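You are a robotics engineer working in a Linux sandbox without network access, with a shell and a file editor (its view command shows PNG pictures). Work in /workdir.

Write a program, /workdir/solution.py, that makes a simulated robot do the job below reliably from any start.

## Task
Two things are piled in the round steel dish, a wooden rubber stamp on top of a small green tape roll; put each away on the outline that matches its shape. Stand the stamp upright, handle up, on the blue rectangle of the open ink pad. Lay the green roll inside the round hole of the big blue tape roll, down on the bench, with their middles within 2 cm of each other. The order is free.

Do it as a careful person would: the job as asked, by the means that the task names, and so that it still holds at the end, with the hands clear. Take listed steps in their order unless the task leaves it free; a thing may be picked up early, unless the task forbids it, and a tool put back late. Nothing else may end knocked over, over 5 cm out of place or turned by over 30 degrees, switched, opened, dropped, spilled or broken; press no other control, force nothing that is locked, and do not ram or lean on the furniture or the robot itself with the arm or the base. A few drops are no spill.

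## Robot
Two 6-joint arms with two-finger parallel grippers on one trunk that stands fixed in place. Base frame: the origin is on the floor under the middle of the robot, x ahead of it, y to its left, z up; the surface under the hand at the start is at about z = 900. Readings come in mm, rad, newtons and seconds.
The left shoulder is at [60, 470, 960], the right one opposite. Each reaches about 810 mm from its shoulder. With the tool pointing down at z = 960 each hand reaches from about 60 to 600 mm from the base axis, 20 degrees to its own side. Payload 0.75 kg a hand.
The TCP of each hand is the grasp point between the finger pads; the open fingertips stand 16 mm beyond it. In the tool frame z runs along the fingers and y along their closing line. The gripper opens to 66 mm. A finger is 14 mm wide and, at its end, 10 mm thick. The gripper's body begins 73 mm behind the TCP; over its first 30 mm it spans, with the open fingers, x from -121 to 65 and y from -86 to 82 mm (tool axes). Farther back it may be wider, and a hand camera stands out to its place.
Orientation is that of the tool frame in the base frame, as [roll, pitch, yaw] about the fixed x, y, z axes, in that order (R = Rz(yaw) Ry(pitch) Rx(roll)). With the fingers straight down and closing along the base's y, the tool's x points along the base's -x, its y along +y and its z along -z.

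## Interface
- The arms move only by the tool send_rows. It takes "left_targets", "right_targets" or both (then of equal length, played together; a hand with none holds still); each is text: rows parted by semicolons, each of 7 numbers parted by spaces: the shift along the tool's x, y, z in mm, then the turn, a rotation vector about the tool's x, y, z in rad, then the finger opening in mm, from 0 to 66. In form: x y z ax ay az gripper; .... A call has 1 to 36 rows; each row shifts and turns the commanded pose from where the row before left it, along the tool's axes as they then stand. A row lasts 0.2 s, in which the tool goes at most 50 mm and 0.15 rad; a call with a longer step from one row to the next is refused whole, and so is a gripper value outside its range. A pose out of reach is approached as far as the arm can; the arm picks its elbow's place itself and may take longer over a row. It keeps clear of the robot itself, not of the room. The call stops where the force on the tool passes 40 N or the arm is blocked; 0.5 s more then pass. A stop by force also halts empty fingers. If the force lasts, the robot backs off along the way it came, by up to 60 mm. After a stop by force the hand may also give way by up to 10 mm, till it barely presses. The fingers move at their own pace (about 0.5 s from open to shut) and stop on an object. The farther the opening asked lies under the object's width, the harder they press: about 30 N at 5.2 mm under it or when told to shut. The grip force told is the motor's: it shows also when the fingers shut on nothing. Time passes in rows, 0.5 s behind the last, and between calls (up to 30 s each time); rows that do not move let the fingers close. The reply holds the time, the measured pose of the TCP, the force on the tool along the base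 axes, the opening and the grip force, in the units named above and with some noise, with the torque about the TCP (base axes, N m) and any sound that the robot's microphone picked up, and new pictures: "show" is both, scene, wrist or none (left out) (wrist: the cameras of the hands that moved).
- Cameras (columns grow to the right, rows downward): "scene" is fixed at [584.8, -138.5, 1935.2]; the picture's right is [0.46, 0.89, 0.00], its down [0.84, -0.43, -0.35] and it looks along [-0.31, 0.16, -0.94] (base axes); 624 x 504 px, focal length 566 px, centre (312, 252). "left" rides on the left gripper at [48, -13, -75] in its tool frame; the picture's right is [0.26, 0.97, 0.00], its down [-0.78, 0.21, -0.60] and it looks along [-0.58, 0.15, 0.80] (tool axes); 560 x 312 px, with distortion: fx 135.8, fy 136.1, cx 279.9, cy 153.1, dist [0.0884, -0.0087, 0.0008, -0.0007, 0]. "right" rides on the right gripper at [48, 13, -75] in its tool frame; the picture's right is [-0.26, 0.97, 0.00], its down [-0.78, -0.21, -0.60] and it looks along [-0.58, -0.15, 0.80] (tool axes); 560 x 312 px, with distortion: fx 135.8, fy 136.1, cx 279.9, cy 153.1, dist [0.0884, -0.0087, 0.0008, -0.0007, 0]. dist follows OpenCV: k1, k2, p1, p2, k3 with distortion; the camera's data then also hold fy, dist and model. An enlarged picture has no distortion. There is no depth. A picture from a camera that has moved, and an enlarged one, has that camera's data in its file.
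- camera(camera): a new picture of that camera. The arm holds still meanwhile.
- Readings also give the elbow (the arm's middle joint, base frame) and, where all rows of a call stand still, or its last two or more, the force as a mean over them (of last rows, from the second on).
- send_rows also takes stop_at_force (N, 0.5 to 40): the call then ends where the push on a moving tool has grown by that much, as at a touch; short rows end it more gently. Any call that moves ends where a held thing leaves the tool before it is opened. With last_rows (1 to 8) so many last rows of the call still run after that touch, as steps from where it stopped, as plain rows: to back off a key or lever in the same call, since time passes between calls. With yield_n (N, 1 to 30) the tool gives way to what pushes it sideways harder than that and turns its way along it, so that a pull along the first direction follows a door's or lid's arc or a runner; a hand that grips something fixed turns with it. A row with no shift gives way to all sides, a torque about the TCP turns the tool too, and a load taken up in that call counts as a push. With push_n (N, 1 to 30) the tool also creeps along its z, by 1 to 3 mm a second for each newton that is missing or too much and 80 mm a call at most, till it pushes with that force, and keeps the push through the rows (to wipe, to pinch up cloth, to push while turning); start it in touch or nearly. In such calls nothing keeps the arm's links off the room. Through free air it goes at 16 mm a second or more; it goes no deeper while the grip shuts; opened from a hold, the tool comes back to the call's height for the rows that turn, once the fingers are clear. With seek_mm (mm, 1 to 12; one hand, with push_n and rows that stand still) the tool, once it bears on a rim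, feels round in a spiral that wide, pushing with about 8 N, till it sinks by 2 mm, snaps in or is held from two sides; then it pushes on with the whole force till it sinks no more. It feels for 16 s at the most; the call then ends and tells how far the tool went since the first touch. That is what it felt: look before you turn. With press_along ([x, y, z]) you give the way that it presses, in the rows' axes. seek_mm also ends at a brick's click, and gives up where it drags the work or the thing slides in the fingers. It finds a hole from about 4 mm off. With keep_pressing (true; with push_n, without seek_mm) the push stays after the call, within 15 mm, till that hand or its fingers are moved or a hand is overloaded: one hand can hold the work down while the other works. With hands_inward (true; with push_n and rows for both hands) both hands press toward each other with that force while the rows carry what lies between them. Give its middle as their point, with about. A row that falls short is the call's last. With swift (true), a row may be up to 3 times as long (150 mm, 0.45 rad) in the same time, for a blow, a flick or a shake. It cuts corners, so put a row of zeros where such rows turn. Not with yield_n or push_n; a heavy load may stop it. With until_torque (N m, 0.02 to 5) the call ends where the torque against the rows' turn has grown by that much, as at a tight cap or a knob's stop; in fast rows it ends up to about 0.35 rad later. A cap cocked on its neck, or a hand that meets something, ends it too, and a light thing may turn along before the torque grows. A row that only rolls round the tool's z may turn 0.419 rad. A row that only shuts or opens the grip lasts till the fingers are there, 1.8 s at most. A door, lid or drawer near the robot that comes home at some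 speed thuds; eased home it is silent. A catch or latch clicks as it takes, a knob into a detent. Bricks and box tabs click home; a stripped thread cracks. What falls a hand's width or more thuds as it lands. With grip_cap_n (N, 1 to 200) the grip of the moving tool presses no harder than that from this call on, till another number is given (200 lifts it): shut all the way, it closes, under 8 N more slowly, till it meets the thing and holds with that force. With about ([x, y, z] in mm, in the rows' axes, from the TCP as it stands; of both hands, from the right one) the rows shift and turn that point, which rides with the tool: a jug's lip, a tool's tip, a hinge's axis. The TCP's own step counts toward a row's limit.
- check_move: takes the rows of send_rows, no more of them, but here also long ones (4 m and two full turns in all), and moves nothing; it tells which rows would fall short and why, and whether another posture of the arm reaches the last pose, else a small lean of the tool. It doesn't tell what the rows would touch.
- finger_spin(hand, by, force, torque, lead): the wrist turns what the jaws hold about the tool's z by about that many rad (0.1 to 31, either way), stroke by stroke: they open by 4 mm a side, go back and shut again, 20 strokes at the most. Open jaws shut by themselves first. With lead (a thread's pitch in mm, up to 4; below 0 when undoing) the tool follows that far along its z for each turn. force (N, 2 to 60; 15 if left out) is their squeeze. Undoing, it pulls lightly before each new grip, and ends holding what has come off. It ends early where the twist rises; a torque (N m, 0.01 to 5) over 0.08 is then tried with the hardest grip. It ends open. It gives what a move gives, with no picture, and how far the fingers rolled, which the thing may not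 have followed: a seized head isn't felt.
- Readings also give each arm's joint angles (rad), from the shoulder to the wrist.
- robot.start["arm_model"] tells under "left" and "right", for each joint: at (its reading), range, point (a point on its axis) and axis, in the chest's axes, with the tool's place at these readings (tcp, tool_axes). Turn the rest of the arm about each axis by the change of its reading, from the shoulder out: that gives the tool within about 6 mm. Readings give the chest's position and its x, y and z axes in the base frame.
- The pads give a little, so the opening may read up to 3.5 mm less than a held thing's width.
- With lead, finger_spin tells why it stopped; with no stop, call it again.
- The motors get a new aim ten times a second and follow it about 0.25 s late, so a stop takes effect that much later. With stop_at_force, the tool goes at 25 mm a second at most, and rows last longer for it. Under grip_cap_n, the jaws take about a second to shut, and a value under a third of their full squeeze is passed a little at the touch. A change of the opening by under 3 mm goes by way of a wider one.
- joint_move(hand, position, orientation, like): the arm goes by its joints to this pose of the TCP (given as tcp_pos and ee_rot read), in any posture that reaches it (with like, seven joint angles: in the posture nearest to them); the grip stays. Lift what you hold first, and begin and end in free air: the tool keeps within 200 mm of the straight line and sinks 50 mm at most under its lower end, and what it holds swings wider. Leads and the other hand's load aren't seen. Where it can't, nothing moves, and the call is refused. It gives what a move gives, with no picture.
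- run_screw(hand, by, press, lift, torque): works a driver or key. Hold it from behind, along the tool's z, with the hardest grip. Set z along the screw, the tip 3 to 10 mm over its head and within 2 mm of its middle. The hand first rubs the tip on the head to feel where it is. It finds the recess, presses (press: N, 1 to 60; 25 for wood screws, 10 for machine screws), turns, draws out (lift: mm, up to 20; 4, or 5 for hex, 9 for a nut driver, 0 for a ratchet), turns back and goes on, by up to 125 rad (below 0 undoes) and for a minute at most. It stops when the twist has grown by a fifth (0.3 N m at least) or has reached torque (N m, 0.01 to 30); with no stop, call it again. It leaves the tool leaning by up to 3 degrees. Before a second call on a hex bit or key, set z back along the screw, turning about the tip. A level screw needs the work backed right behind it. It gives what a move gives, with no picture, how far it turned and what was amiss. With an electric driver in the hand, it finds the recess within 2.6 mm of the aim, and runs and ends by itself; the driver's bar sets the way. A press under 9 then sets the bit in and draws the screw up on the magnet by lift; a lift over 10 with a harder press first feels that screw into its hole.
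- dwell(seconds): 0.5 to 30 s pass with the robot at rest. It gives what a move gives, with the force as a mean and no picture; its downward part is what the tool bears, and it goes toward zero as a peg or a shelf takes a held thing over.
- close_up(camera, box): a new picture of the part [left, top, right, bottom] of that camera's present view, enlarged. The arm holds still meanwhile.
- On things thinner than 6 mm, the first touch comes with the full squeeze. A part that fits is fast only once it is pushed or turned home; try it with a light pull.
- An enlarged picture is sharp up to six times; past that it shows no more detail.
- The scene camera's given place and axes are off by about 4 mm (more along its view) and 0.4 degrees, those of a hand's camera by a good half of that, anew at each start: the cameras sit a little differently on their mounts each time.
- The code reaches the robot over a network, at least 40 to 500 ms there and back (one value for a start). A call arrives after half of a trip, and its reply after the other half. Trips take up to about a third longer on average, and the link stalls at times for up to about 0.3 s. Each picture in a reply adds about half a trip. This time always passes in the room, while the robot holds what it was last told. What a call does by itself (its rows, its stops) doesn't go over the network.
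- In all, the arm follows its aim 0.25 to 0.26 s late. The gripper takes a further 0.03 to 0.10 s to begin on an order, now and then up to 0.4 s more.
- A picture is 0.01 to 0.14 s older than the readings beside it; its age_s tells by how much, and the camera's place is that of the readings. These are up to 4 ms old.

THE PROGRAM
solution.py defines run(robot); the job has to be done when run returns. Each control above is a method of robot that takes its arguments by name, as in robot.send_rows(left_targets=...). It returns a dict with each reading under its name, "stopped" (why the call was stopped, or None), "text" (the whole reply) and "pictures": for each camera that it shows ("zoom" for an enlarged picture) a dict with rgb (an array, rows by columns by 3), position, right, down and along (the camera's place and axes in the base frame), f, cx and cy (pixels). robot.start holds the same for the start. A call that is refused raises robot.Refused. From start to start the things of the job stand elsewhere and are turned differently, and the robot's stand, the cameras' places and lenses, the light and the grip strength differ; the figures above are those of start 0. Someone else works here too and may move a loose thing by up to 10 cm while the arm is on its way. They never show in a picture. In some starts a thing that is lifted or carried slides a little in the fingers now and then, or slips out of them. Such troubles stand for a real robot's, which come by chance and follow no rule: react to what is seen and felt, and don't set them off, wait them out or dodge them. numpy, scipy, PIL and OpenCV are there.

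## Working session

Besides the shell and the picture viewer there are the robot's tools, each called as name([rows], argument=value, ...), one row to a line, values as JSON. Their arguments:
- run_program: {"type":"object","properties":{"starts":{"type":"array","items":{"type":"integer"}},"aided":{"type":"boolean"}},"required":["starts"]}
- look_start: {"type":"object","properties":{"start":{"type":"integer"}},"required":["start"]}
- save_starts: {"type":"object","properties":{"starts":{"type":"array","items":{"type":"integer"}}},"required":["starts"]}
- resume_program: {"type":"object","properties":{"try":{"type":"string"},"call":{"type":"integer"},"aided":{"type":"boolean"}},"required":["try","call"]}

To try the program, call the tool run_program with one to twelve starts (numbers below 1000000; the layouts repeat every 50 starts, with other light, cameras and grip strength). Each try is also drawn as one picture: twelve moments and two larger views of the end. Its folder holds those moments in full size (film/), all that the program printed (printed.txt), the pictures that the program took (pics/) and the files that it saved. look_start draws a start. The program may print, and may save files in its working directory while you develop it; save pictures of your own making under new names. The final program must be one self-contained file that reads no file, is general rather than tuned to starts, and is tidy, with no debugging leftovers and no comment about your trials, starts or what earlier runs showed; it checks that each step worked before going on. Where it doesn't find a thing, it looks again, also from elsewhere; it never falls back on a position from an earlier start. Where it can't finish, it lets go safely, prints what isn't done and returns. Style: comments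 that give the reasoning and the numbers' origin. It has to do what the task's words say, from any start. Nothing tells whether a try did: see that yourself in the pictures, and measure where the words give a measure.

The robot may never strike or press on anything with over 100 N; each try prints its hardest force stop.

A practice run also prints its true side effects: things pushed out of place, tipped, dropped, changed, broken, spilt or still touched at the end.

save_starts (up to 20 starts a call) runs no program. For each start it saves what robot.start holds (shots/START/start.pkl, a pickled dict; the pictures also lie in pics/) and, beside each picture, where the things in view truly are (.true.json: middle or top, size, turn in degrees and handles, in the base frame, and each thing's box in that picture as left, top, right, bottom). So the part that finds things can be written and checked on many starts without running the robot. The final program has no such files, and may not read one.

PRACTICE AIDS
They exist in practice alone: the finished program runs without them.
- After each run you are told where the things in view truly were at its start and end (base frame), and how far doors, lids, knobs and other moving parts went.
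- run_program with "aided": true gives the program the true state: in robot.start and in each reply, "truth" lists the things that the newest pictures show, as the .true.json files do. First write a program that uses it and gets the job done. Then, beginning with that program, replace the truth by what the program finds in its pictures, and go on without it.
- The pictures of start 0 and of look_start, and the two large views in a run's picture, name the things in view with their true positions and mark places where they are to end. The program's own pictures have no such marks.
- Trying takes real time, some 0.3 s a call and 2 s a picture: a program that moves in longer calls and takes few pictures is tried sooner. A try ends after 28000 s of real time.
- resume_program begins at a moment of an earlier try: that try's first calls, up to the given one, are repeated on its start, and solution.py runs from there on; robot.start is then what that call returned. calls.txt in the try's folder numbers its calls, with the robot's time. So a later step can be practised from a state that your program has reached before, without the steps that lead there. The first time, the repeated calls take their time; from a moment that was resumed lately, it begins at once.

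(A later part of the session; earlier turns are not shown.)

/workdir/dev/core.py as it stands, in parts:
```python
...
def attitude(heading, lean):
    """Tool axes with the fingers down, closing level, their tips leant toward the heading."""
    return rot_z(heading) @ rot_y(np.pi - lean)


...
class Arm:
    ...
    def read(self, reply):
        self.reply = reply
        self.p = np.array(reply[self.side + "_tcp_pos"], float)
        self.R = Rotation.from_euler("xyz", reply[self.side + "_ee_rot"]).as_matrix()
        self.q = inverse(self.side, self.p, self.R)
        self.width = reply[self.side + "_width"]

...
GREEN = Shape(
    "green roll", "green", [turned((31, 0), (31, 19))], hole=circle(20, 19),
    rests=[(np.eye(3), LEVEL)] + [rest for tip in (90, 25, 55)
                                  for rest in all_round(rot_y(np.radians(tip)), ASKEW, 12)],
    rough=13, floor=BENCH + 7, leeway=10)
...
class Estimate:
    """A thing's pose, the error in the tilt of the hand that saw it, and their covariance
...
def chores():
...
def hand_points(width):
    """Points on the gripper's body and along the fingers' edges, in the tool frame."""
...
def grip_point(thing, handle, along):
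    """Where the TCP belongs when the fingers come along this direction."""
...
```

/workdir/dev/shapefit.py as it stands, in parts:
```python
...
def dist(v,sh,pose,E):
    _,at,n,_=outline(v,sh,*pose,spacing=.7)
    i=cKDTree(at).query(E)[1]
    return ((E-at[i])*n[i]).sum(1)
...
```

```bash
cd /workdir; cat dev/p2_vision.py
```

```text
# ------------------------------------------------------------------------------------ things

# Heights of the bench and of what stands on it, and the radius of the dish's wall, as measured.
BENCH = 900.0
PAD_TOP, DISH_RIM, DISH_RADIUS = BENCH + 14, BENCH + 51, 57.0
# The part of the bench that the arms can work on: x from, to; y from, to.
WORK_AREA = (200, 650, -500, 500)
# How far a pose may be off the attitude it is sought in: standing on a level support, or not.
LEVEL, ASKEW = np.radians(1), np.radians(12)


def circle(radius, z, count=40):
    a = np.arange(count) * 2 * np.pi / count
    return np.c_[radius * np.cos(a), radius * np.sin(a), np.full(count, z)]


def turned(*profile, count=40):
    """Points of a round body, from pairs of radius and height."""
    return np.vstack([circle(radius, z, count) for radius, z in profile])


def slab(half_x, half_y, z):
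    return np.array([[i * half_x, j * half_y, z] for i in (-1, 1) for j in (-1, 1)], float)


def all_round(R, doubt, count, span=2 * np.pi):
    return [(rot_z(k * span / count) @ R, doubt) for k in range(count)]


class Shape:
    """A thing as the cameras see it: convex parts of one colour, with the origin in the middle
    of its underside. rests lists the attitudes it is sought in, of which the first few (rough)
    do for finding its place; floor is the height it stands on, give or take leeway."""

    def __init__(self, name, colour, parts, rests=(), rough=None, floor=BENCH, leeway=0,
                 trust=0.5, hole=None, border=None, plain=None, core=None):
        self.name, self.colour, self.parts, self.hole = name, colour, parts, hole
        self.rests, self.rough, self.floor, self.leeway = rests, rough, floor, leeway
        self.trust = trust    # the score that its look-alikes seldom reach in an enlarged picture
        self.border = border  # the colour that it has all round it, if any
        self.plain = plain    # tells the outline points at which the colour can be trusted
        self.core = core      # points inside it that show its colour from every side
        self.points = np.vstack(parts)
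        self.middle = (self.points.min(0) + self.points.max(0)) / 2

    def resting(self, spot, R):
        """Its origin when it rests in attitude R with its middle over the spot."""
        return spot - (R @ self.middle) * FLAT - min(0, (self.points @ R[2]).min()) * UP


# All sizes are fitted to the outlines in close pictures. The stamp and the green roll may stand
# on anything from the bench to the top of the roll in the dish, 26 mm higher. After a fall the
# stamp lies on a long side, or on a short one with its knob 19 degrees down, or it leans.
STAMP = Shape(
    "stamp", "wood",
    [np.vstack([slab(29, 13, 6), slab(31, 13.5, 8), slab(29.5, 15, 8), slab(31, 13.5, 16.5),
                slab(29.5, 15, 16.5), slab(29, 13, 18.6)]),
     turned((8.9, 18), (6.8, 36.7), count=16),
     turned((6.8, 36.7), (11.6, 49), (15.5, 58), (16.1, 65), (13.4, 72.5), (6, 77.4), count=20)],
    rests=(all_round(np.eye(3), LEVEL, 12, np.pi)
           + [rest for roll, tips in ((np.pi / 2, (90, 60, 30)), (0, (109, 80, 55, 30))) for tip in tips
              for rest in all_round(rot_y(np.radians(tip)) @ rot_z(roll), ASKEW, 18)]),
    rough=30, floor=BENCH + 13, leeway=13, trust=0.65,  # orange cups and signs look like wood
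    core=turned((3, 40), (6, 52), (10, 63), (5, 71), count=8),  # the handle is solid wood
    plain=lambda points: (points[:, 2] > 9) | (np.abs(points[:, 0]) > 27))  # a label is on its side
GREEN = Shape(
    "green roll", "green", [turned((31, 0), (31, 19))], hole=circle(20, 19),
    rests=[(np.eye(3), LEVEL)] + [rest for tip in (90, 25, 55)
                                  for rest in all_round(rot_y(np.radians(tip)), ASKEW, 12)],
    rough=13, floor=BENCH + 7, leeway=10)
BLUE = Shape("blue roll", "blue", [turned((56, 0), (56, 25))], hole=circle(41, 25),
             rests=[(np.eye(3), LEVEL)])
# The floor is blue as well; the pad's black frame tells the two apart.
PAD = Shape("ink pad", "blue", [slab(50, 31, 0)], rests=all_round(np.eye(3), LEVEL, 18, np.pi),
            floor=PAD_TOP, trust=0.6, border="dark")


def finger_outlines(side, width):
    """The two fingers as their own camera sees them, in the tool frame."""
    near = np.array([[5.9, 1, 22.4], [-3.15, 0, 18.8], [16.7, 17, -24], [-6.55, 0, -24]])
    far = np.array([[7.8, 1, 17.0], [-1.3, 0, 14.9], [16.7, 17, -24], [-9.45, 0, -24]])
    sign = 1 if side == "right" else -1
    return Shape("fingers", "dark", [(near + [0, width / 2, 0]) * [1, sign, 1],
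                                     (far + [0, width / 2, 0]) * [1, -sign, 1]])


def finger_corners(width, sign):
    """Corners of one finger's body in the tool frame, four each at its tip, middle and root."""
    return np.array([[x, sign * (width / 2 + y), z]
                     for xs, thick, z in (((-2, 8), 1.5, 17), ((-9, 17), 17, -24), ((-14, 24), 28, -50))
                     for x in xs for y in (0, thick)])


# ------------------------------------------------------------------------------------ seeing

class Estimate:
    """A thing's pose, the error in the tilt of the hand that saw it, and their covariance
    (shift, turn, hand's turn). score, from 0 to 1, tells how well the picture bears it out."""

    def __init__(self, shape, p, R, cov, tilt=None):
        self.shape, self.p, self.R, self.cov = shape, p, R, cov
        self.tilt = np.eye(3) if tilt is None else tilt
        self.score = 0.0

    def middle(self):
        return self.p + self.R @ self.shape.middle

    def shifted(self, x):
        return self.p + x[:3], turn(x[3:6]) @ self.R, turn(x[6:]) @ self.tilt


def covariance(across, height, tip, yaw, hand):
    return np.diag((np.array([across, across, height, tip, tip, yaw, hand, hand, hand]) + 1e-6) ** 2)


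class View:
    """A picture with its camera, and a mask of the pixels hidden by nearer things. enough is
    the share of an outline that must be in view for a full score."""

    def __init__(self, picture, arm=None, enough=0.75):
        self.rgb = picture["rgb"].astype(np.float32)
        self.origin = self.pivot = np.array(picture["position"], float)
        self.axes = np.array([picture["right"], picture["down"], picture["along"]], float)
        self.focal = np.array([picture["f"], picture.get("fy", picture["f"])])
        self.centre = np.array([picture["cx"], picture["cy"]]) - 0.5
        self.dist = picture.get("dist", np.zeros(5))
        self.size = np.array(self.rgb.shape[1::-1])
        self.hidden = np.zeros(self.rgb.shape[:2], np.uint8)
        self.likeness, self.enough = self.colour_maps(), enough
        # The scene camera is level to 0.4 degrees, but a hand is truly tilted some 4 degrees
        # and lies some 6 mm from where it is read.
        self.tilt, self.tilt_doubt, self.height_doubt = None, 0, 2
        if arm is not None:
            self.tilt, self.tilt_doubt, self.height_doubt = arm.tilt, np.radians(4), 6
            self.pivot = arm.p
            if arm.mount is not None:
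                self.origin = self.origin + arm.R @ arm.mount
            for sign in (1, -1):
                self.hidden |= self.cover(arm.p + finger_corners(arm.width, sign) @ arm.R.T)

    def colour_maps(self):
        """How much each pixel is like each colour. The white bench sets the white balance and
        the brightness; log ratios of the channels then hold in light and in shade alike."""
        smooth = cv2.GaussianBlur(self.rgb, (0, 0), 0.7)
        top = smooth.max(2)
        level, greyness = top / np.percentile(top, 90), smooth.min(2) / (top + 1)
        bench = (level > 0.7) & (greyness > 0.8) & (top < 250)
        white = np.median(smooth[bench], 0) if bench.sum() > 500 else np.ones(3)
        r, g, b = np.moveaxis(np.log(smooth * white.mean() / white + 8), -1, 0)
        return {"blue": ramp(b - r, 0.15, 0.35) * ramp(b - g, 0.06, 0.16) * ramp(level, 0.25, 0.42),
                "green": ramp(g - np.maximum(r, b), 0.04, 0.14),
                "wood": ramp(r - b, 0.25, 0.5) * ramp(r - g, 0.08, 0.18) * ramp(g - b, 0.03, 0.15),
                "pale": ramp(level, 0.5, 0.65) * ramp(greyness, 0.65, 0.75),
                "dark": 1 - ramp(level, 0.3, 0.55)}

    def plane(self, points, tilt=None):
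        """Points on the undistorted image plane, for a hand truly tilted so about its TCP."""
        if tilt is not None:
            points = self.pivot + (points - self.pivot) @ tilt
        d = (points - self.origin) @ self.axes.T
        return d[..., :2] / np.maximum(d[..., 2:], 1.0)

    def pixels(self, points, tilt=None):
        x, y = np.moveaxis(self.plane(points, tilt), -1, 0)
        k1, k2, p1, p2, _ = self.dist
        r = np.minimum(x * x + y * y, 5.0)  # the lens model folds back beyond the picture
        k = 1 + k1 * r + k2 * r * r
        bent = np.stack([x * k + 2 * p1 * x * y + p2 * (r + 2 * x * x),
                         y * k + 2 * p2 * x * y + p1 * (r + 2 * y * y)], -1)
        return np.clip(self.centre + self.focal * bent, -3000, 3000)

    def cover(self, points, tilt=None):
        """Mask of the pixels that a convex body covers, and one pixel more."""
        mask = np.zeros_like(self.hidden)
        hull = cv2.convexHull(np.round(self.pixels(points, tilt)).astype(np.int32))
        return cv2.dilate(cv2.fillConvexPoly(mask, hull, 1), np.ones((3, 3)))

    def hide(self, thing):
        """Leave a thing's pixels out of later fits, save what shows through its hole."""
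        mask = np.zeros_like(self.hidden)
        for part in thing.shape.parts:
            mask |= self.cover(thing.p + part @ thing.R.T, thing.tilt)
        if thing.shape is BLUE:
            mask &= 1 - self.cover(thing.p + circle(37, 25) @ thing.R.T, thing.tilt)
        self.hidden |= mask

    def sees(self, pixels):
        at = np.round(pixels).astype(int)
        inside = ((at >= 1) & (at < self.size - 1)).all(-1)
        at = np.clip(at, 0, self.size - 1)
        return inside & (self.hidden[at[..., 1], at[..., 0]] == 0)


def sample(image, pixels):
    grid = pixels.astype(np.float32).reshape(-1, pixels.shape[-2], 2)
    values = cv2.remap(image.astype(np.float32, copy=False), grid, None, cv2.INTER_LINEAR,
                       borderMode=cv2.BORDER_REPLICATE)
    return values.reshape(pixels.shape[:-1] + image.shape[2:])


def outline(view, shape, p, R, tilt, spacing=3.0):
    """Points along a shape's outline in a view: in its own frame and in pixels, with the
    normals that point away from its colour and the pixels that a mm spans there."""
    loops = []
    for part in shape.parts + ([] if shape.hole is None else [shape.hole]):
        flat = view.plane(p + part @ R.T, tilt)
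        order = cv2.convexHull(flat.astype(np.float32) * 1000, returnPoints=False)[:, 0]
        order = np.append(order, order[0])
        loops.append((part[order], flat[order]))
    points, tangents = [], []
    for index, (loop, _) in enumerate(loops):
        edges = np.diff(loop, axis=0)
        lengths = np.linalg.norm(edges, axis=1) + 1e-9
        ends = np.cumsum(lengths)
        along = np.arange(0, ends[-1], spacing)
        k = np.searchsorted(ends, along)
        tangent = edges[k] / lengths[k, None]
        point = loop[k + 1] - tangent * (ends[k] - along)[:, None]
        keep = shape.plain(point) if shape.plain else np.ones(len(point), bool)
        if index == len(shape.parts):
            tangent = -tangent  # round the hole the colour lies outside
        else:
            flat = view.plane(p + point @ R.T, tilt)
            for other, (_, hull) in enumerate(loops[:len(shape.parts)]):
                if other != index:  # no edge shows where two parts overlap
                    side, to = np.diff(hull, axis=0), flat[:, None] - hull[:-1]
                    keep &= (side[:, 0] * to[..., 1] - side[:, 1] * to[..., 0] < 0).any(1)
        points.append(point[keep])
        tangents.append(tangent[keep])
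    points, tangents = np.vstack(points), np.vstack(tangents)
    at = view.pixels(p + points @ R.T, tilt)
    step = view.pixels(p + (points + 0.1 * tangents) @ R.T, tilt) - at
    length = np.linalg.norm(step, axis=1) + 1e-9
    return points, at, step[:, ::-1] * [1, -1] / length[:, None], 10 * length


def contrast(view, colour, at, normals, gap, border=None):
    """Share of an outline in view that has the colour just inside it and not just outside."""
    inner, outer = at - gap * normals, at + gap * normals
    seen = view.sees(inner) & view.sees(outer)
    gain = (sample(view.likeness[colour], inner) - sample(view.likeness[colour], outer)) * seen
    if border:
        gain *= sample(view.likeness[border], outer)
    return gain.sum(-1) / np.maximum(seen.sum(-1), view.enough * seen.shape[-1])


def find_edges(view, colour, at, normals, reach):
    """Where the colour ends along each normal, within reach pixels, and how clearly."""
    offsets = np.arange(-reach - 3, reach + 3.01, 0.5)
    line = at[:, None] + offsets[:, None] * normals[:, None]
    drop = ndimage.correlate1d(sample(view.likeness[colour], line),
                               np.r_[np.ones(5), 0, -np.ones(5)] / 5, axis=1)
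    best = 6 + np.argmax((drop - 0.25 * np.abs(offsets) / reach)[:, 6:-6], axis=1)
    # The likeness is clipped, so the fraction of a pixel comes from the raw colours' blend.
    row, window = np.arange(len(at))[:, None], best[:, None] + np.arange(-5, 6)
    colours = sample(view.rgb, line)[row, window]
    outside = colours[:, -2:].mean(1)
    change = colours[:, :2].mean(1) - outside
    share = np.einsum("nkc,nc->nk", colours - outside[:, None], change)
    share /= (change**2).sum(1)[:, None] + 1
    found = offsets[best] + 0.5 * (np.clip(share, 0, 1).sum(1) - 5.5)
    return found, ramp(drop[row[:, 0], best], 0.25, 0.6) * view.sees(line[row, window]).all(1)


def refine(view, prior):
    """Pull an estimate's outline onto the picture's edges, as far as its covariance allows."""
    shape, firmness, x = prior.shape, np.linalg.inv(prior.cov), np.zeros(9)
    for reach_mm in (8, 6, 4, 3, 2, 2):
        points, at, normals, scale = outline(view, shape, *prior.shifted(x))
        mm = np.median(scale)
        reach = np.clip(np.ceil(reach_mm * mm), 2, 24)
        found, weight = find_edges(view, shape.colour, at, normals, reach)
        slopes = []
        for probe in np.diag([0.1] * 3 + [0.001] * 6):
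            p, R, tilt = prior.shifted(x + probe)
            slopes.append(((view.pixels(p + points @ R.T, tilt) - at) * normals).sum(1) / probe.sum())
        J = np.array(slopes).T
        # An edge is good to 0.4 px and the shape to 0.4 mm. Neighbours err together, so an
        # outline counts as 25 independent points.
        noise = np.hypot(0.4, 0.4 * mm)
        weight = weight * np.minimum(scale / mm, 1) * 25 / len(at) / noise**2
        step = np.zeros(9)
        for _ in range(4):  # least squares that lets stray edges go
            w = weight / (1 + ((found - J @ step) / max(noise, reach / 4))**2)**2
            information = J.T @ (w[:, None] * J) + firmness
            step = np.linalg.solve(information, J.T @ (w * found) - firmness @ x)
        x = x + step
    p, R, tilt = prior.shifted(x)
    result = Estimate(shape, p, R, np.linalg.inv(information), tilt)
    _, at, normals, scale = outline(view, shape, p, R, tilt)
    mm = np.median(scale)
    # Look-alikes seldom fit to 1.2 mm. A narrow border shows only where a mm spans over 0.7 px.
    result.score = contrast(view, shape.colour, at, normals, max(1.5, 1.2 * mm),
                            shape.border if mm > 0.7 else None)
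    if shape.core is not None:
        core = view.pixels(p + shape.core @ R.T, tilt)
        result.score *= ramp(np.mean(sample(view.likeness[shape.colour], core) * view.sees(core)), 0.2, 0.7)
    return result


# Shifts that cover a 50 mm cell in steps of 4 mm, well within what refine can make up for.
CELL = 50.0
SHIFTS = np.stack(np.meshgrid(*[np.linspace(-CELL / 2, CELL / 2, 13)] * 2, [0.0]), -1).reshape(-1, 3)


def slide(view, shape, spot, R):
    """Slide an outline over the cell round a spot; give its best score, and where that is."""
    p = shape.resting(spot, R)
    _, at, normals, scale = outline(view, shape, p, R, view.tilt, spacing=6.0)
    middle = p + R @ shape.middle
    moved = view.pixels(middle + SHIFTS, view.tilt) - view.pixels(middle, view.tilt)
    scores = contrast(view, shape.colour, at + moved[:, None], normals, max(1.5, 3.5 * np.median(scale)))
    return scores.max(), spot + SHIFTS[scores.argmax()]


def search(view, shape, area):
    """The best fits of a shape at up to four places within an area, the best one first."""
    hits = []
    for x in np.arange(area[0], area[1] + CELL / 2, CELL):
        for y in np.arange(area[2], area[3] + CELL / 2, CELL):
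            spot = np.array([x, y, shape.floor])
            near = view.pixels(spot + shape.middle + SHIFTS * (1.2 if shape.hole is None else 2), view.tilt)
            if 0.04 < np.mean(sample(view.likeness[shape.colour], near) * view.sees(near)) < 0.97:
                hits += [slide(view, shape, spot, R) for R, _ in shape.rests[:shape.rough]]
    places = []
    for score, spot in sorted(hits, key=lambda hit: -hit[0]):
        if score > 0.15 and len(places) < 4 and all(apart(spot, other) > 40 for other in places):
            places.append(spot)
    return sorted((fit_at(view, shape, spot) for spot in places), key=lambda fit: -fit.score)


def fit_at(view, shape, spot):
    """Try all attitudes near a spot and refine the best few, level and askew."""
    trials = sorted(((*slide(view, shape, spot, R), R, doubt) for R, doubt in shape.rests),
                    key=lambda trial: -trial[0])
    fits = []
    for kind, count in ((LEVEL, 3), (ASKEW, 5)):
        for _, at, R, doubt in [trial for trial in trials if trial[3] == kind][:count]:
            cov = covariance(15, np.hypot(view.height_doubt, shape.leeway), doubt, np.radians(20),
                             view.tilt_doubt)
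            fit = refine(view, Estimate(shape, shape.resting(at, R), R, cov, view.tilt))
            fit.score -= 0.08 * (kind == ASKEW)  # more freedom fits anything a little better
            fits.append(fit)
    return max(fits, key=lambda fit: fit.score)


def around(p, radius):
    return p[0] - radius, p[0] + radius, p[1] - radius, p[1] + radius


def follow(view, last, fresh):
    """Find a thing again near its last estimate, or give None. Unless that came from another
    viewpoint altogether (fresh), it is carried on, so that the views add up. The farther afield
    a fit is, the better it has to be; the widest search covers a thing moved by 10 cm."""
    fits = []
    if not fresh:
        drift = covariance(1.5, 1.5, 0, np.radians(0.5), np.radians(0.7))  # of the arm's errors
        fit = refine(view, Estimate(last.shape, last.p, last.R, last.cov + drift, last.tilt))
        fits.append((fit.score + 0.08, fit))
    for radius, handicap in ((25, 0), (150, 0.1)):
        if all(fit.score < 0.75 for _, fit in fits):
            found = search(view, last.shape, around(last.middle(), radius))
            fits += [(fit.score - handicap, fit) for fit in found]
    merit, best = max(fits, key=lambda pair: pair[0], default=(0, None))
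    return best if merit > 0.45 else None


def free_spots(view):
    """Places on the bench with bare, even white all round them, and how far that reaches."""
    x, y = np.meshgrid(np.arange(100, 700, 5.0), np.arange(-600, 600, 5.0), indexing="ij")
    grid = np.stack([x, y, np.full_like(x, BENCH)], -1)
    at = view.pixels(grid)
    grey = np.log(view.rgb.mean(2) + 8)
    even = sample(ndimage.gaussian_gradient_magnitude(grey, 1.0), at) < 0.03  # white cups have edges
    bare = even & (sample(view.likeness["pale"], at) > 0.8) & view.sees(at)
    room = 5 * ndimage.distance_transform_edt(np.pad(bare, 1))[1:-1, 1:-1]
    return grid[room >= 45], room[room >= 45]  # a lying stamp reaches 45 mm from its middle
```

```bash
cd /workdir; sed -n 296,330p dev/p3_task.py; echo ------; cat dev/build.sh; echo ------; cat dev/s; echo -----; cat dev/v; ls dev; echo; dev/s 021_start65 "follow green" | cut -c1-220 | tail -60
```

```text
        for place in places():
            checked = any(apart(place, fit.middle()) < 30 for fit, _ in found)
            if not checked and whole.sees(whole.pixels(place, whole.tilt)):
                view = self.zoom(whole, place, arm)
                found += [(fit, view) for fit in search(view, shape, around(place, 25))[:1]]
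            if found and self.belief(found[-1][0]) > CERTAIN:
                break
        return found

    def look_down(self, arm, spot):
        """Hold a hand high, a little short of a spot, since its camera looks ahead."""
        self.park(but=arm)
        shoulder = SHOULDER[arm.side]
        heading, reach = heading_of(spot - shoulder), np.clip(apart(spot, shoulder) - 70, 250, 450)
        self.go(arm, shoulder * FLAT + rot_z(heading) @ [reach, 0, 1120], attitude(heading, 0.05), step=40)

    def locate(self, shape, side):
        """Find a thing. If the scene camera cannot, the hands look down where it last was and
        all over the bench, which also takes the arms out of that camera's way in turn."""
        fits = [fit for fit, _ in self.survey(shape)]
        lookouts = [(side, self.seen[shape])] if shape in self.seen else []
        for hand in sorted(self.arms, key=lambda hand: hand != side):
            lookouts += [(hand, np.array([x, y * np.sign(SHOULDER[hand][1]), BENCH]))
                         for x, y in ((330, 260), (330, 0), (480, 300))]
        for hand, spot in lookouts:
            if any(self.belief(fit) > LIKELY for fit in fits):
                break
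            self.look_down(self.arms[hand], spot)
            fits += [fit for arm in (self.arms[hand], None) for fit, _ in self.survey(shape, arm)]
        return self.choose(shape, fits)

    def choose(self, shape, fits):
        best = max(fits, key=self.belief, default=None)
        if best is None or self.belief(best) < DOUBTFUL:
------
cd /workdir; cat dev/p1_motion.py dev/p2_vision.py dev/p3_task.py > dev/core.py
(cat dev/core.py; echo; echo "DROP = {}; SEED = 0; P_LIFT = 0.25; FRACTION = (0, 1); SHIFT = {}"; echo "$1"; cat dev/rec.py dev/hooks.py) > solution.py; python3 -c "import ast;ast.parse(open('solution.py').read())"
------
#!/bin/sh
# s RUN [extra include]: key events with the truth
/workdir/dev/v $1 1 2000 | grep -E "DROP|plan|!!|creep|set_aside|locate (stamp|green)|TRUE (rubber|steel|insul)|Error|${2:-zzzz}" | awk '/TRUE/{t[$2]=$0;next}{for(k in t)print t[k]; delete t; print}' | sed -E 's/ E \[.*\]//; s/^ > //; s/TRUE [a-z]+ /T /; s/\[ +/[/g' | grep -v "!! attempt what\|!! attempt the right\|attempt the stamp cannot be set" | uniq | cut -c1-90
-----
#!/bin/sh
# v RUN [from-line] [count] [extra exclude]: the log without the move rows; TRUE lines only before a > line
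grep -vE "^#|calibrate|search|${4:-zzzz}" /workdir/runs/$1/dev.txt | awk '/TRUE/{t[$2 $3 ($NF=="None")]=$0; next} {for(k in t){print t[k]}; delete t; print}' | sed -E 's/\.0\b//g; s/  +/ /g; s/E \[-?0\. +-?0\. +-?0\.\] //' | cut -c1-150 | tail -n +${2:-1} | head -${3:-80}
an1.py
an2.py
an3.py
build.sh
cam.py
col.py
core.py
e2.py
exp_lib.py
hooks.py
k2.py
kin.py
m.png
m0.png
m1.png
mont.py
old
p1_motion.py
p2_vision.py
p3_task.py
rec.py
s
shapefit.py
summary.py
t2.py
t3.py
t_12.py
t_a.py
t_b.py
t_cup.py
t_fall.py
t_fing.py
t_fit.py
t_free.py
t_hand.py
t_head.py
t_ov.py
t_pad.py
t_pale.py
t_plan.py
t_plan2.py
t_scene.py
t_st2.py
t_stamp.py
t_stats.py
t_tall.py
v

 T tape [553, 75, 916] -99 0
follow green roll p [566.9 75.2 908.1] yaw -2 tip 0.1 ax -41 s 0.72
 !! attempt the green roll does not keep its place
locate green roll p [547.2 68.2 906.9] yaw 3 tip 0.4 ax 131 s 0.89
plan left h9 lean 29 toward -30 nose -30 -> [497.7 365.1 898.2] blue roll
follow green roll p [557.4 86.1 905.4] yaw 3 tip 0.1 ax 128 s 0.68
follow green roll p [558.6 86.9 903.5] yaw 1 tip 0.1 ax 95 s 0.66
 T sample dish [571, 71, 933] -98 13
 T tape [567, 71, 923] -98 13
follow green roll p [574.9 82.1 910. ] yaw 155 tip 11.8 ax -174 s 0.62
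 T sample dish [583, 69, 932] -97 11
 T tape [579, 70, 922] -97 11
follow green roll p [587. 81.1 911.8] yaw -176 tip 11.7 ax -168 s 0.61
 T sample dish [591, 71, 930] -96 7
 T tape [587, 71, 920] -96 7
follow green roll p [596.3 78.8 910.8] yaw 131 tip 10 ax 172 s 0.61
 !! plan the green roll cannot be reached
 !! attempt the green roll cannot be reached
 T sample dish [587, 68, 925] -103 0
 T tape [581, 68, 916] -103 0
locate green roll p [574.8 62. 907.6] yaw -0 tip 0.3 ax 130 s 0.88
plan left h9 lean 31 toward -28 nose -28 -> [497.7 365.1 898.2] blue roll
follow green roll p [584. 77.5 907.1] yaw 1 tip 0.4 ax 151 s 0.65
follow green roll p [585.7 82.1 905.3] yaw 1 tip 0.4 ax 163 s 0.63
 T sample dish [595, 70, 928] -95 4
 T tape [590, 70, 918] -95 4
follow green roll p [593.7 81.5 901.9] yaw -0 tip 0.1 ax 113 s 0.68
 T sample dish [608, 74, 941] -94 33
 T tape [608, 74, 930] -94 33
follow green roll p [617.2 89.6 915.6] yaw -179 tip 31 ax -164 s 0.81
plan left h9 lean 40 toward -14 nose 166 -> [497.7 365.1 898.2] blue roll
 T sample dish [555, 99, 925] -81 0
 T tape [554, 96, 916] -82 0
follow green roll p [560.3 108.4 903.5] yaw -1 tip 0.2 ax 13 s 0.98
plan left h9 lean 31 toward -26 nose -26 -> [497.7 365.1 898.2] blue roll
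follow green roll p [562.2 114.4 901.7] yaw -4 tip 0.3 ax 120 s 0.77
follow green roll p [560.5 107.3 900.7] yaw -4 tip 0.4 ax 95 s 0.70
follow green roll p [559.9 106.7 900.7] yaw -4 tip 0.4 ax 95 s 0.70
 T sample dish [557, 98, 925] -81 0
 T tape [556, 95, 917] -82 0
creep -3.8
 T sample dish [557, 99, 925] -74 0
 T tape [558, 99, 988] -76 2
 ** DROP green call 1 row 5 of 20
 T tape [521, 261, 909] 64 180
 !! place what was held is no longer in the fingers
locate green roll p [514.2 253.8 902. ] yaw 2 tip 0.4 ax 177 s 1.00
plan left h9 lean 27 toward -25 nose -25 -> [497.7 365.1 898.2] blue roll
follow green roll p [520.8 263.1 891.3] yaw 3 tip 0.2 ax 93 s 0.97
 T tape [518, 262, 909] 64 180
follow green roll p [524.8 269.9 893. ] yaw 5 tip 0.3 ax 177 s 0.95
 T tape [460, 282, 909] 63 180
follow green roll p [461.9 284.5 896.6] yaw 5 tip 0.1 ax -16 s 1.00
plan left h9 lean 27 toward -25 nose -25 -> [497.7 365.1 898.2] blue roll
follow green roll p [458.8 291. 895.3] yaw 1 tip 0 ax 48 s 0.97
follow green roll p [463.3 292.1 894. ] yaw 1 tip 0.4 ax 168 s 0.98
follow green roll p [464.6 289.5 895.4] yaw -1 tip 0.6 ax 163 s 0.98
creep -1.6
 T tape [505, 370, 911] 80 178
creep -0
```

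```bash
cd /workdir; grep -n "plan left h9 lean 27" runs/021_start65/dev.txt | head; n=$(grep -n "plan left h9 lean 27" runs/021_start65/dev.txt | head -1 | cut -d: -f1); sed -n "$((n-3)),$((n+40))p" runs/021_start65/dev.txt | cut -c1-200; ls runs/021_start65 runs/021_start65/pics | head -60
```

```text
136:   > plan left h9 lean 27 toward -41 nose -41 -> [497.7 365.1 898.2] blue roll
212:   > plan left h9 lean 27 toward -24 nose -24 -> [497.7 365.1 898.2] blue roll
240:   > plan left h9 lean 27 toward -4 nose -4 -> [497.7 365.1 898.2] blue roll
286:   > plan left h9 lean 27 toward -58 nose -58 -> [497.7 365.1 898.2] blue roll
441:   > plan left h9 lean 27 toward -25 nose -25 -> [497.7 365.1 898.2] blue roll
452:   > plan left h9 lean 27 toward -25 nose -25 -> [497.7 365.1 898.2] blue roll
   > search zoom green roll [406  43 908]:0.90/0 [410  41 928]:0.56/25
   > survey green roll scene [406  43 908]:0.90/0
   > locate green roll p [406.4  43.5 908.7] yaw 6 tip 0.5 ax 87 E [ 0.  0. -0.] s 0.90
   > plan left h9 lean 27 toward -41 nose -41 -> [497.7 365.1 898.2] blue roll
#59 l t 86.6 rows 14 p [361.7, 87.2, 1034.7] F [-9 13 -4] w 65.5 0.2 
   > search wrist green roll [409  53 896]:0.90/0
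   > follow green roll p [409.3  53.9 896.3] yaw 2 tip 0.1 ax 127 E [ 1.   0.5 -0.1] s 0.90
#60 l t 88.3 rows 3 p [381.9, 76.6, 975.1] F [ 2 -3  7] w 65.5 0.1 
   > follow green roll p [417.3  61.6 897.8] yaw 4 tip 0.6 ax -164 E [ 2.2 -1.   3.8] s 0.77
#61 l t 89.2 rows 1 p [400.0, 69.8, 953.6] F [-11  11   0] w 65.5 0.1 
      TRUE insulating tape [433.0, 47.0, 928.0] -88.0 22
      TRUE steel sample dish [430.0, 46.0, 937.0] -88.0 22
   > search wrist green roll [439  58 908]:0.63/15 [435  56 900]:0.27/0 [403  20 904]:0.10/0
   > search wrist green roll [439  60 909]:0.63/17 [438  56 907]:0.62/14 [436  62 907]:0.61/14 [505  59 938]:0.11/90
   > follow green roll p [439.   58.  908.4] yaw 134 tip 15.2 ax -168 E [-0.2 -1.2  3.1] s 0.63
#62 l t 91.8 rows 1 p [417.6, 70.3, 961.2] F [-12  13  -1] w 65.5 0.1 
      TRUE insulating tape [441.0, 48.0, 921.0] -87.0 8
      TRUE steel sample dish [445.0, 49.0, 930.0] -87.0 8
   > search wrist green roll [441  56 904]:0.67/0 [447  54 908]:0.64/9 [419  13 905]:0.09/0
   > search wrist green roll [441  56 904]:0.67/0 [452  50 906]:0.60/0 [392  80 911]:0.12/0 [473  99 906]:0.12/0
   > follow green roll p [441.2  56.6 904.5] yaw -8 tip 0.3 ax -164 E [-0.7  4.5  3.6] s 0.67
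#63 l t 94.5 rows 1 p [426.5, 69.9, 961.1] F [-13  13  -1] w 65.5 0.0 
      TRUE insulating tape [450.0, 47.0, 921.0] -86.0 9
      TRUE steel sample dish [454.0, 48.0, 931.0] -86.0 9
   > search wrist green roll [449  55 903]:0.71/0 [449  55 902]:0.71/0 [429  11 907]:0.07/0
   > search wrist green roll [449  55 902]:0.71/0 [433  66 914]:0.17/14 [417  16 903]:0.09/0 [477  96 904]:0.09/0
   > follow green roll p [449.2  55.9 903. ] yaw -4 tip 0.1 ax -22 E [-0.6  4.8  3.7] s 0.71
#64 l t 97.0 rows 1 p [436.5, 69.6, 956.5] F [-13  13  -2] w 65.5 0.2 
      TRUE insulating tape [463.0, 49.0, 925.0] -85.0 18
      TRUE steel sample dish [466.0, 49.0, 935.0] -85.0 18
   > search wrist green roll [458  56 903]:0.68/0 [466  59 905]:0.65/12 [433  15 902]:0.09/0
   > search wrist green roll [458  56 903]:0.71/0 [494  96 906]:0.12/0 [415  92 940]:0.09/89 [433  15 902]:0.09/0
   > follow green roll p [458.2  56.7 903.9] yaw -15 tip 0.4 ax -152 E [-2.6 10.8  4.4] s 0.68
#65 l t 99.7 rows 1 p [449.8, 72.3, 958.8] F [-14  13  -2] w 65.5 0.1 
      TRUE insulating tape [475.0, 52.0, 924.0] -85.0 15
      TRUE steel sample dish [478.0, 52.0, 934.0] -85.0 15
   > search wrist green roll [469  58 903]:0.74/0 [432  91 937]:0.15/95 [454  69 916]:0.12/19 [443  17 905]:0.07/0
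   > search wrist green roll [469  58 903]:0.74/0 [463  74 916]:0.11/25 [422  82 940]:0.10/91 [434  24 905]:0.07/0
   > follow green roll p [470.   58.8 903.2] yaw -8 tip 0.1 ax -171 E [-2.8 12.7  4.7] s 0.74
#66 l t 102.5 rows 1 p [461.8, 73.2, 959.7] F [-16  13  -1] w 65.5 0.1 
      TRUE insulating tape [486.0, 53.0, 923.0] -85.0 14
      TRUE steel sample dish [490.0, 54.0, 933.0] -85.0 14
   > search wrist green roll [481  60 903]:0.70/0 [449  20 903]:0.09/0 [532  68 935]:0.07/92
   > search wrist green roll [481  60 903]:0.70/0 [470  74 917]:0.18/25 [439  93 940]:0.13/92 [449  20 903]:0.09/0
runs/021_start65:
calls.txt
dev.txt
film
film.png
log.pkl
ov_005_locatei.png
ov_007_locates.png
ov_008_follows.png
ov_009_follows.png
ov_010_follows.png
ov_011_follows.png
ov_019_held.png
ov_025_locatei.png
ov_027_locates.png
ov_028_follows.png
ov_029_follows.png
ov_037_held.png
ov_038_followi.png
ov_038_held.png
ov_039_followi.png
ov_039_held.png
ov_053_locatei.png
ov_056_locateb.png
ov_058_locateg.png
ov_059_followg.png
ov_060_followg.png
ov_061_followg.png
ov_062_followg.png
ov_063_followg.png
ov_064_followg.png
ov_065_followg.png
ov_066_followg.png
ov_067_followg.png
ov_068_followg.png
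ov_073_locatei.png
ov_076_locateb.png
ov_078_locateg.png
ov_079_followg.png
ov_083_locatei.png
ov_086_locateb.png
ov_088_locateg.png
ov_089_followg.png
ov_090_followg.png
ov_091_followg.png
ov_092_followg.png
ov_093_followg.png
ov_094_followg.png
ov_095_followg.png
ov_096_followg.png
ov_097_followg.png
ov_098_followg.png
ov_101_locatei.png
ov_104_locateb.png
ov_106_locateg.png
ov_107_followg.png
ov_108_followg.png
ov_109_followg.png
ov_110_followg.png
ov_111_followg.png
```

```bash
cd /workdir; cat dev/t_plan2.py; cat dev/rec.py | head -80
```

```text
exec(open('/workdir/dev/t_scene.py').read().split("def one(s)")[0])
def att(r): return '%2.0f/%4.0f'%(np.degrees(np.arccos(-r[2,2])),np.degrees(heading_of(-r[:,0])))
def one(s):
    d=pickle.load(open(f'/workdir/shots/{s}/start.pkl','rb'));T=json.load(open(f'/workdir/shots/{s}/pics/000_scene.true.json'))['things']
    class Rb: start=d
    j=Job(Rb);g=lambda n,k:[x for x in T if x['name']==n and k in x]
    c=np.array(g('rubber stamp','centre')[0]['centre'],float)*FLAT;j.dish=c
    E=lambda sh,p,yaw=0:Estimate(sh,np.array(p,float),rot_z(np.radians(yaw)),None)
    pad=g('ink pad','top')[0];o=[];t0=time.time()
    marks=[E(PAD,pad['top'],pad['yaw']),E(BLUE,np.array(g('masking tape','centre')[0]['centre'])*FLAT+900*UP)]
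    for ch,th,m in zip(chores(),(E(STAMP,c+926*UP,-90),E(GREEN,c+907*UP)),marks):
        arm,h,R,goal=j.plan(ch,th,m);p=grip_point(th,h,R[:,2]);L=Load(th,h,p,R)
        cost,q,S=stance(arm.side,L,goal,(L.raised(p,R),R),c,False)
        o.append('%s %s>%s%s'%(arm.side[0],att(R),att(S),'' if goal.mark else ' RELAY'))
    return f'{s:2d} '+' | '.join(o)
if __name__=='__main__':
    from multiprocessing import Pool
    R=Pool(2).map(one,range(40))
    for a in zip(R[::2],R[1::2]): print(*a,sep='   ')

import pickle, builtins, traceback
np.set_printoptions(precision=1, suppress=True, linewidth=220)
_F = open('dev.txt', 'w')
def dbg(*a):
    builtins.print(*a, file=_F, flush=True)
class Rec:
    def __init__(s, r):
        s._r = r; s.start = r.start; s.Refused = r.Refused; s.log = [('start', {}, r.start)]
    def __getattr__(s, n):
        def f(**k):
            if n == 'send_rows': k = s.inject(k)
            o = getattr(s._r, n)(**k); s.log.append((n, k, o)); i = len(s.log) - 1
            if n == 'send_rows':
                for h in ('left', 'right'):
                    if h + '_targets' in k:
                        dbg(f'#{i}', h[0], 't', o['clock'], 'rows', k[h + '_targets'].count(';') + 1, 'p', o[h + '_tcp_pos'], 'F', np.int32(o[h + '_ft_force']), 'w', o[h + '_width'], o[h + '_gripper_force'], o['stopped'] or '', *[l for l in o['text'].split('\n') if not any(l.startswith(x) for x in ('clock', 'left_', 'right_', 'chest', 'left joints', 'right joints'))])
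            else:
                dbg(f'#{i}', n, k)
            for t in o.get('truth') or []:
                if t['name'] in WATCH and s.seen.get((t['name'], 'top' in t)) != (v := (t.get('centre', t.get('top')), t['yaw'], t.get('tilt'))):
                    s.seen[t['name'], 'top' in t] = v; dbg('      TRUE', t['name'], *v)
            return o
        return f
    seen = {}
    drops = None
    def inject(s, k):
        if s.drops is None:
            s.rng = np.random.default_rng(SEED + int(abs(s.start['left_tcp_pos'][0] * 1000 + s.start['right_tcp_pos'][1] * 37)))
            s.drops = {name: [(int(s.rng.random() > P_LIFT), s.rng.uniform(*FRACTION)) for _ in range(n)] for name, n in DROP.items()}; s.count = {'stamp': 0, 'green': 0}
        h = 'left' if 'left_targets' in k else 'right'
        rows = [r.split() for r in k[h + '_targets'].split(';')]; w = s.log[-1][2].get(h + '_width', 0)
        name = 'stamp' if float(rows[0][6]) == 0 and 8 < w < 36 else 'green' if float(rows[0][6]) == 45 and 6 < w < 22 else None
        if name and len(rows) >= 4 and s.drops.get(name):
            which, f = s.drops[name][0]
            if s.count[name] == which:
                s.drops[name].pop(0); s.count[name] = 0
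                first = int(f * len(rows))
                rows += [['0'] * 6 + [rows[0][6]] for _ in range(6)]; rows = rows[:36]
                for r in rows[first:first + 3]: r[6] = '56' if name == 'stamp' else '0.5'
                _DROPPED.append(f)
                dbg('   ** DROP', name, 'call', which, 'row', first, 'of', len(rows))
                return {**k, h + '_targets': '; '.join(' '.join(r) for r in rows)}
            s.count[name] += 1
        return k
WATCH = ('rubber stamp', 'insulating tape', 'steel sample dish', 'masking tape', 'ink pad')
_DROPPED = []
_run = run; _LOG = []
def run(robot):
    r = Rec(robot); _LOG[:] = [r.log]
    try: _run(r)
    except BaseException: dbg(traceback.format_exc()); raise
    finally: pickle.dump(r.log, open('log.pkl', 'wb'))
```

```bash
cd /workdir; cat dev/mont.py | head -20; python3 - <<'E'
import cv2,numpy as np
ims=[cv2.imread(f'runs/021_start65/ov_{i:03d}_followg.png') for i in (59,60,61,62)]
print([i.shape for i in ims])
h=min(i.shape[0] for i in ims)
ims=[cv2.resize(i,(840,468)) for i in ims]
cv2.imwrite('dev/m.png',np.vstack([np.hstack(ims[:2]),np.hstack(ims[2:])]))
E
```

```text
import sys
from PIL import Image, ImageDraw
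import os
def mont(fs,out,cols=3,scale=1.0):
    ims=[Image.open(f).convert('RGB') for f in fs]
    w=int(max(i.width for i in ims)*scale);h=int(max(i.height for i in ims)*scale)
    rows=(len(ims)+cols-1)//cols
    m=Image.new('RGB',(w*cols,h*rows))
    for k,(i,f) in enumerate(zip(ims,fs)):
        i=i.resize((int(i.width*scale),int(i.height*scale)),Image.LANCZOS)
        ImageDraw.Draw(i).text((3,3),'/'.join(f.split('/')[-3::2]),fill=(255,0,0))
        m.paste(i,((k%cols)*w,(k//cols)*h))
    m.save(out)
if __name__=='__main__':
    mont(sys.argv[3:],'/workdir/dev/m.png',int(sys.argv[1]),float(sys.argv[2]))
[(320, 320, 3), (320, 320, 3), (320, 320, 3), (320, 320, 3)]
```

View /workdir/dev/m.png

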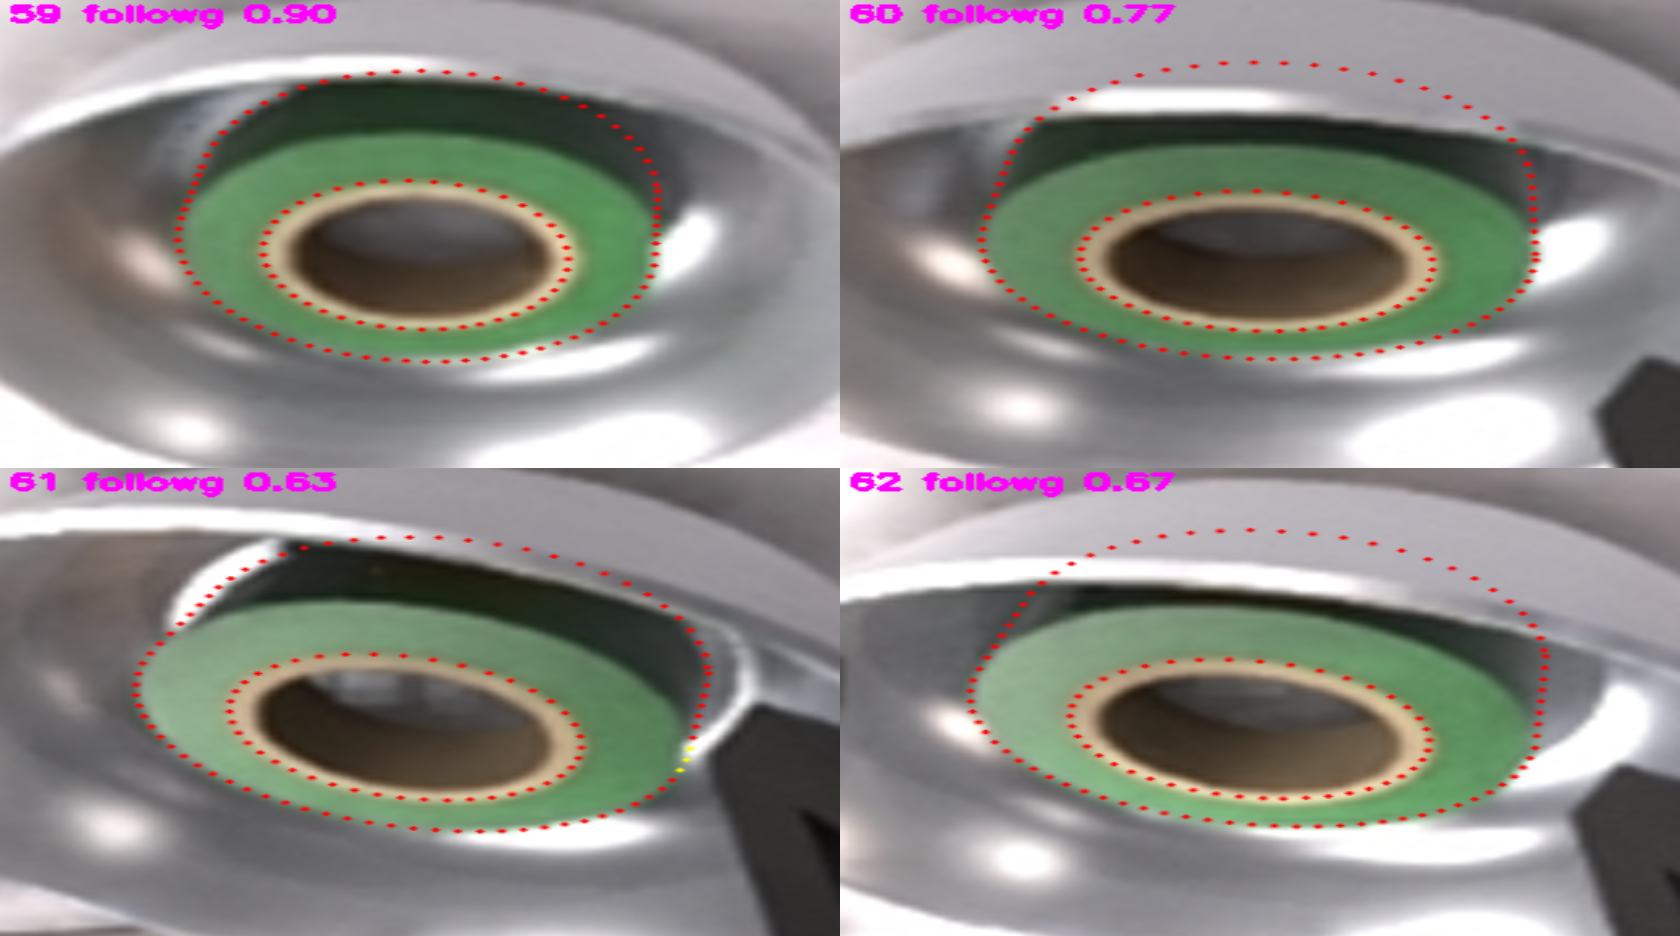

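```bash
cd /workdir; export OMP_NUM_THREADS=1; mkdir -p dev/old/v4; cp dev/p[123]_*.py dev/old/v4/; sh dev/build.sh ""; python3 dev/t_plan2.py
```

```text
 0 r  9/  64> 9/  82 | l 17/ -64>17/ -64    1 r 31/  56>31/ 136 | l 17/ -50>17/ -50
 2 r 17/  54>17/ 118 | l 17/ -54>17/ -54    3 r 15/  51>15/ 124 | l 21/ -55>21/ -55
 4 r  7/  55> 7/  -9 | l 17/ -60>17/ -60    5 r  7/  54> 7/ 137 | l 19/ -60>19/ -60
 6 r 21/  52>21/  47 | l 17/ -52>17/ -52    7 r  5/  60> 5/  32 | l 17/ -65>17/ -65
 8 r  5/  57> 5/ 101 | l 17/ -63>17/ -63    9 r 11/  50>11/  31 | l 25/ -56>25/ -56
10 r 15/  66>15/  79 | l 17/ -61>17/ -61   11 r 21/  62>21/ 135 | l 17/ -56>17/ -56
12 r 19/  46>19/ 128 | l 31/ -52>31/  -7   13 r 19/  59>19/ 135 | l 19/ -56>19/ -56
14 r 31/  56>31/ 142 | l 17/ -50>17/ -50   15 r 31/  56>31/ 129 | l 23/ -50>23/ -50
16 r  7/  55> 7/  46 | l 17/ -60>17/ -60   17 r 19/  46>19/ -24 | l 31/ -52>31/ -52
18 r  9/  62> 9/ 121 | l 17/ -62>17/ -62   19 r 19/  59>19/ 129 | l 17/ -55>17/ -55
20 r 37/  52>37/  32 | l 23/ -46>23/ -46   21 r 13/  50>13/   8 | l 25/ -56>25/ -56
22 r 11/  61>11/ 146 | l 17/ -61>17/ -61   23 r 31/  55>31/  94 | l 23/ -49>23/ -49
24 r 19/  59>19/  93 | l 17/ -55>17/ -55   25 r 25/  55>25/  44 | l 23/ -52>23/  -7
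26 r 15/  57>15/ 121 | l 17/ -57>17/ -57   27 r 31/  56>31/  42 | l 23/ -50>23/ -50
28 r 21/  60>21/ 142 | l 17/ -55>17/ -55   29 r 19/  53>19/  21 | l 17/ -53>17/ -53
30 r  9/  55> 9/ -16 | l 17/ -59>17/ -59   31 r 15/  48>15/   9 | l 29/ -44>29/ -44
32 r  5/  54> 5/ -20 | l 25/ -65>25/ -65   33 r 17/  55>17/  52 | l 19/ -55>19/ -55
34 r 19/  59>19/ -28 | l 17/ -56>17/ -56   35 r  9/  52> 9/  63 | l 21/ -58>21/ -58
36 r 15/  57>15/ -21 | l 17/ -57>17/ -57   37 r 11/  60>11/  -2 | l 17/ -60>17/ -60
38 r 11/  51>11/ 130 | l 23/ -57>23/ -57   39 r 23/  52>23/  -7 | l 17/ -52>17/ -52
```

```bash
cd /workdir; export OMP_NUM_THREADS=1; python3 - <<'E'
exec(open('dev/core.py').read())
th=Estimate(GREEN,np.array([0,0,907.]),np.eye(3),None); h=chores()[1].handles[0]
pts=np.array([[x,s*y,z] for x in (-7,7) for s in (1,-1) for y in (33,43) for z in np.arange(-24,17,2)])
for lean in (17,23,27,31,35):
    R=attitude(0,np.radians(lean)); p=grip_point(th,h,R[:,2]); o=[]
    for d in (38,48,56,62):
        P=p-d*R[:,2]+np.vstack([pts,hand_points(66)])@R.T
        r=np.hypot(P[:,0],P[:,1]); dist=np.hypot(r-56,np.maximum(0,P[:,2]-951))
        o.append(f'd{d}: low {P[:,2].min():.0f} gap {dist.min():4.1f}')
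    P=p+np.vstack([hand_points(0.5)])@R.T; r=np.hypot(P[:,0],P[:,1]); dist=np.hypot(r-56,np.maximum(0,P[:,2]-951))
    print(lean,*o,f'final gap {dist.min():.1f}',sep=' | ')
E
```

```text
17 | d38: low 946 gap  9.7 | d48: low 955 gap 10.6 | d56: low 963 gap 15.3 | d62: low 968 gap 20.1 | final gap 16.3
23 | d38: low 943 gap  7.9 | d48: low 953 gap  8.1 | d56: low 960 gap 11.9 | d62: low 966 gap 16.5 | final gap 11.1
27 | d38: low 942 gap  6.0 | d48: low 951 gap  6.5 | d56: low 958 gap  9.4 | d62: low 963 gap 13.9 | final gap 7.8
31 | d38: low 940 gap  3.5 | d48: low 949 gap  4.8 | d56: low 956 gap  6.6 | d62: low 961 gap 11.1 | final gap 5.4
35 | d38: low 938 gap  1.9 | d48: low 946 gap  2.9 | d56: low 953 gap  3.7 | d62: low 958 gap  8.3 | final gap 3.5
```

```bash
cd /workdir; python3 - <<'E'
import glob,re,collections
c=collections.Counter(); ex=collections.defaultdict(list)
for f in sorted(glob.glob('runs/0[12]*/dev.txt')):
    if int(f[5:8])<13: continue
    n=None
    for l in open(f):
        l=l.strip()
        if l.startswith('> plan'): n=0; kind=None
        elif n is not None and re.match(r'> follow (stamp|green)',l): n+=1; kind=l.split()[2]
        elif n is not None and l.startswith('> creep'): c[kind,n]+=1; ex[kind,n].append(f[5:-8]); n=None
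for k in sorted(c,key=str): print(k,c[k],ex[k][:6] if c[k]<8 else '')
E
```

```text
('green', 3) 69 
('green', 4) 1 ['020_start31']
('stamp', 2) 95 
('stamp', 3) 29 
```

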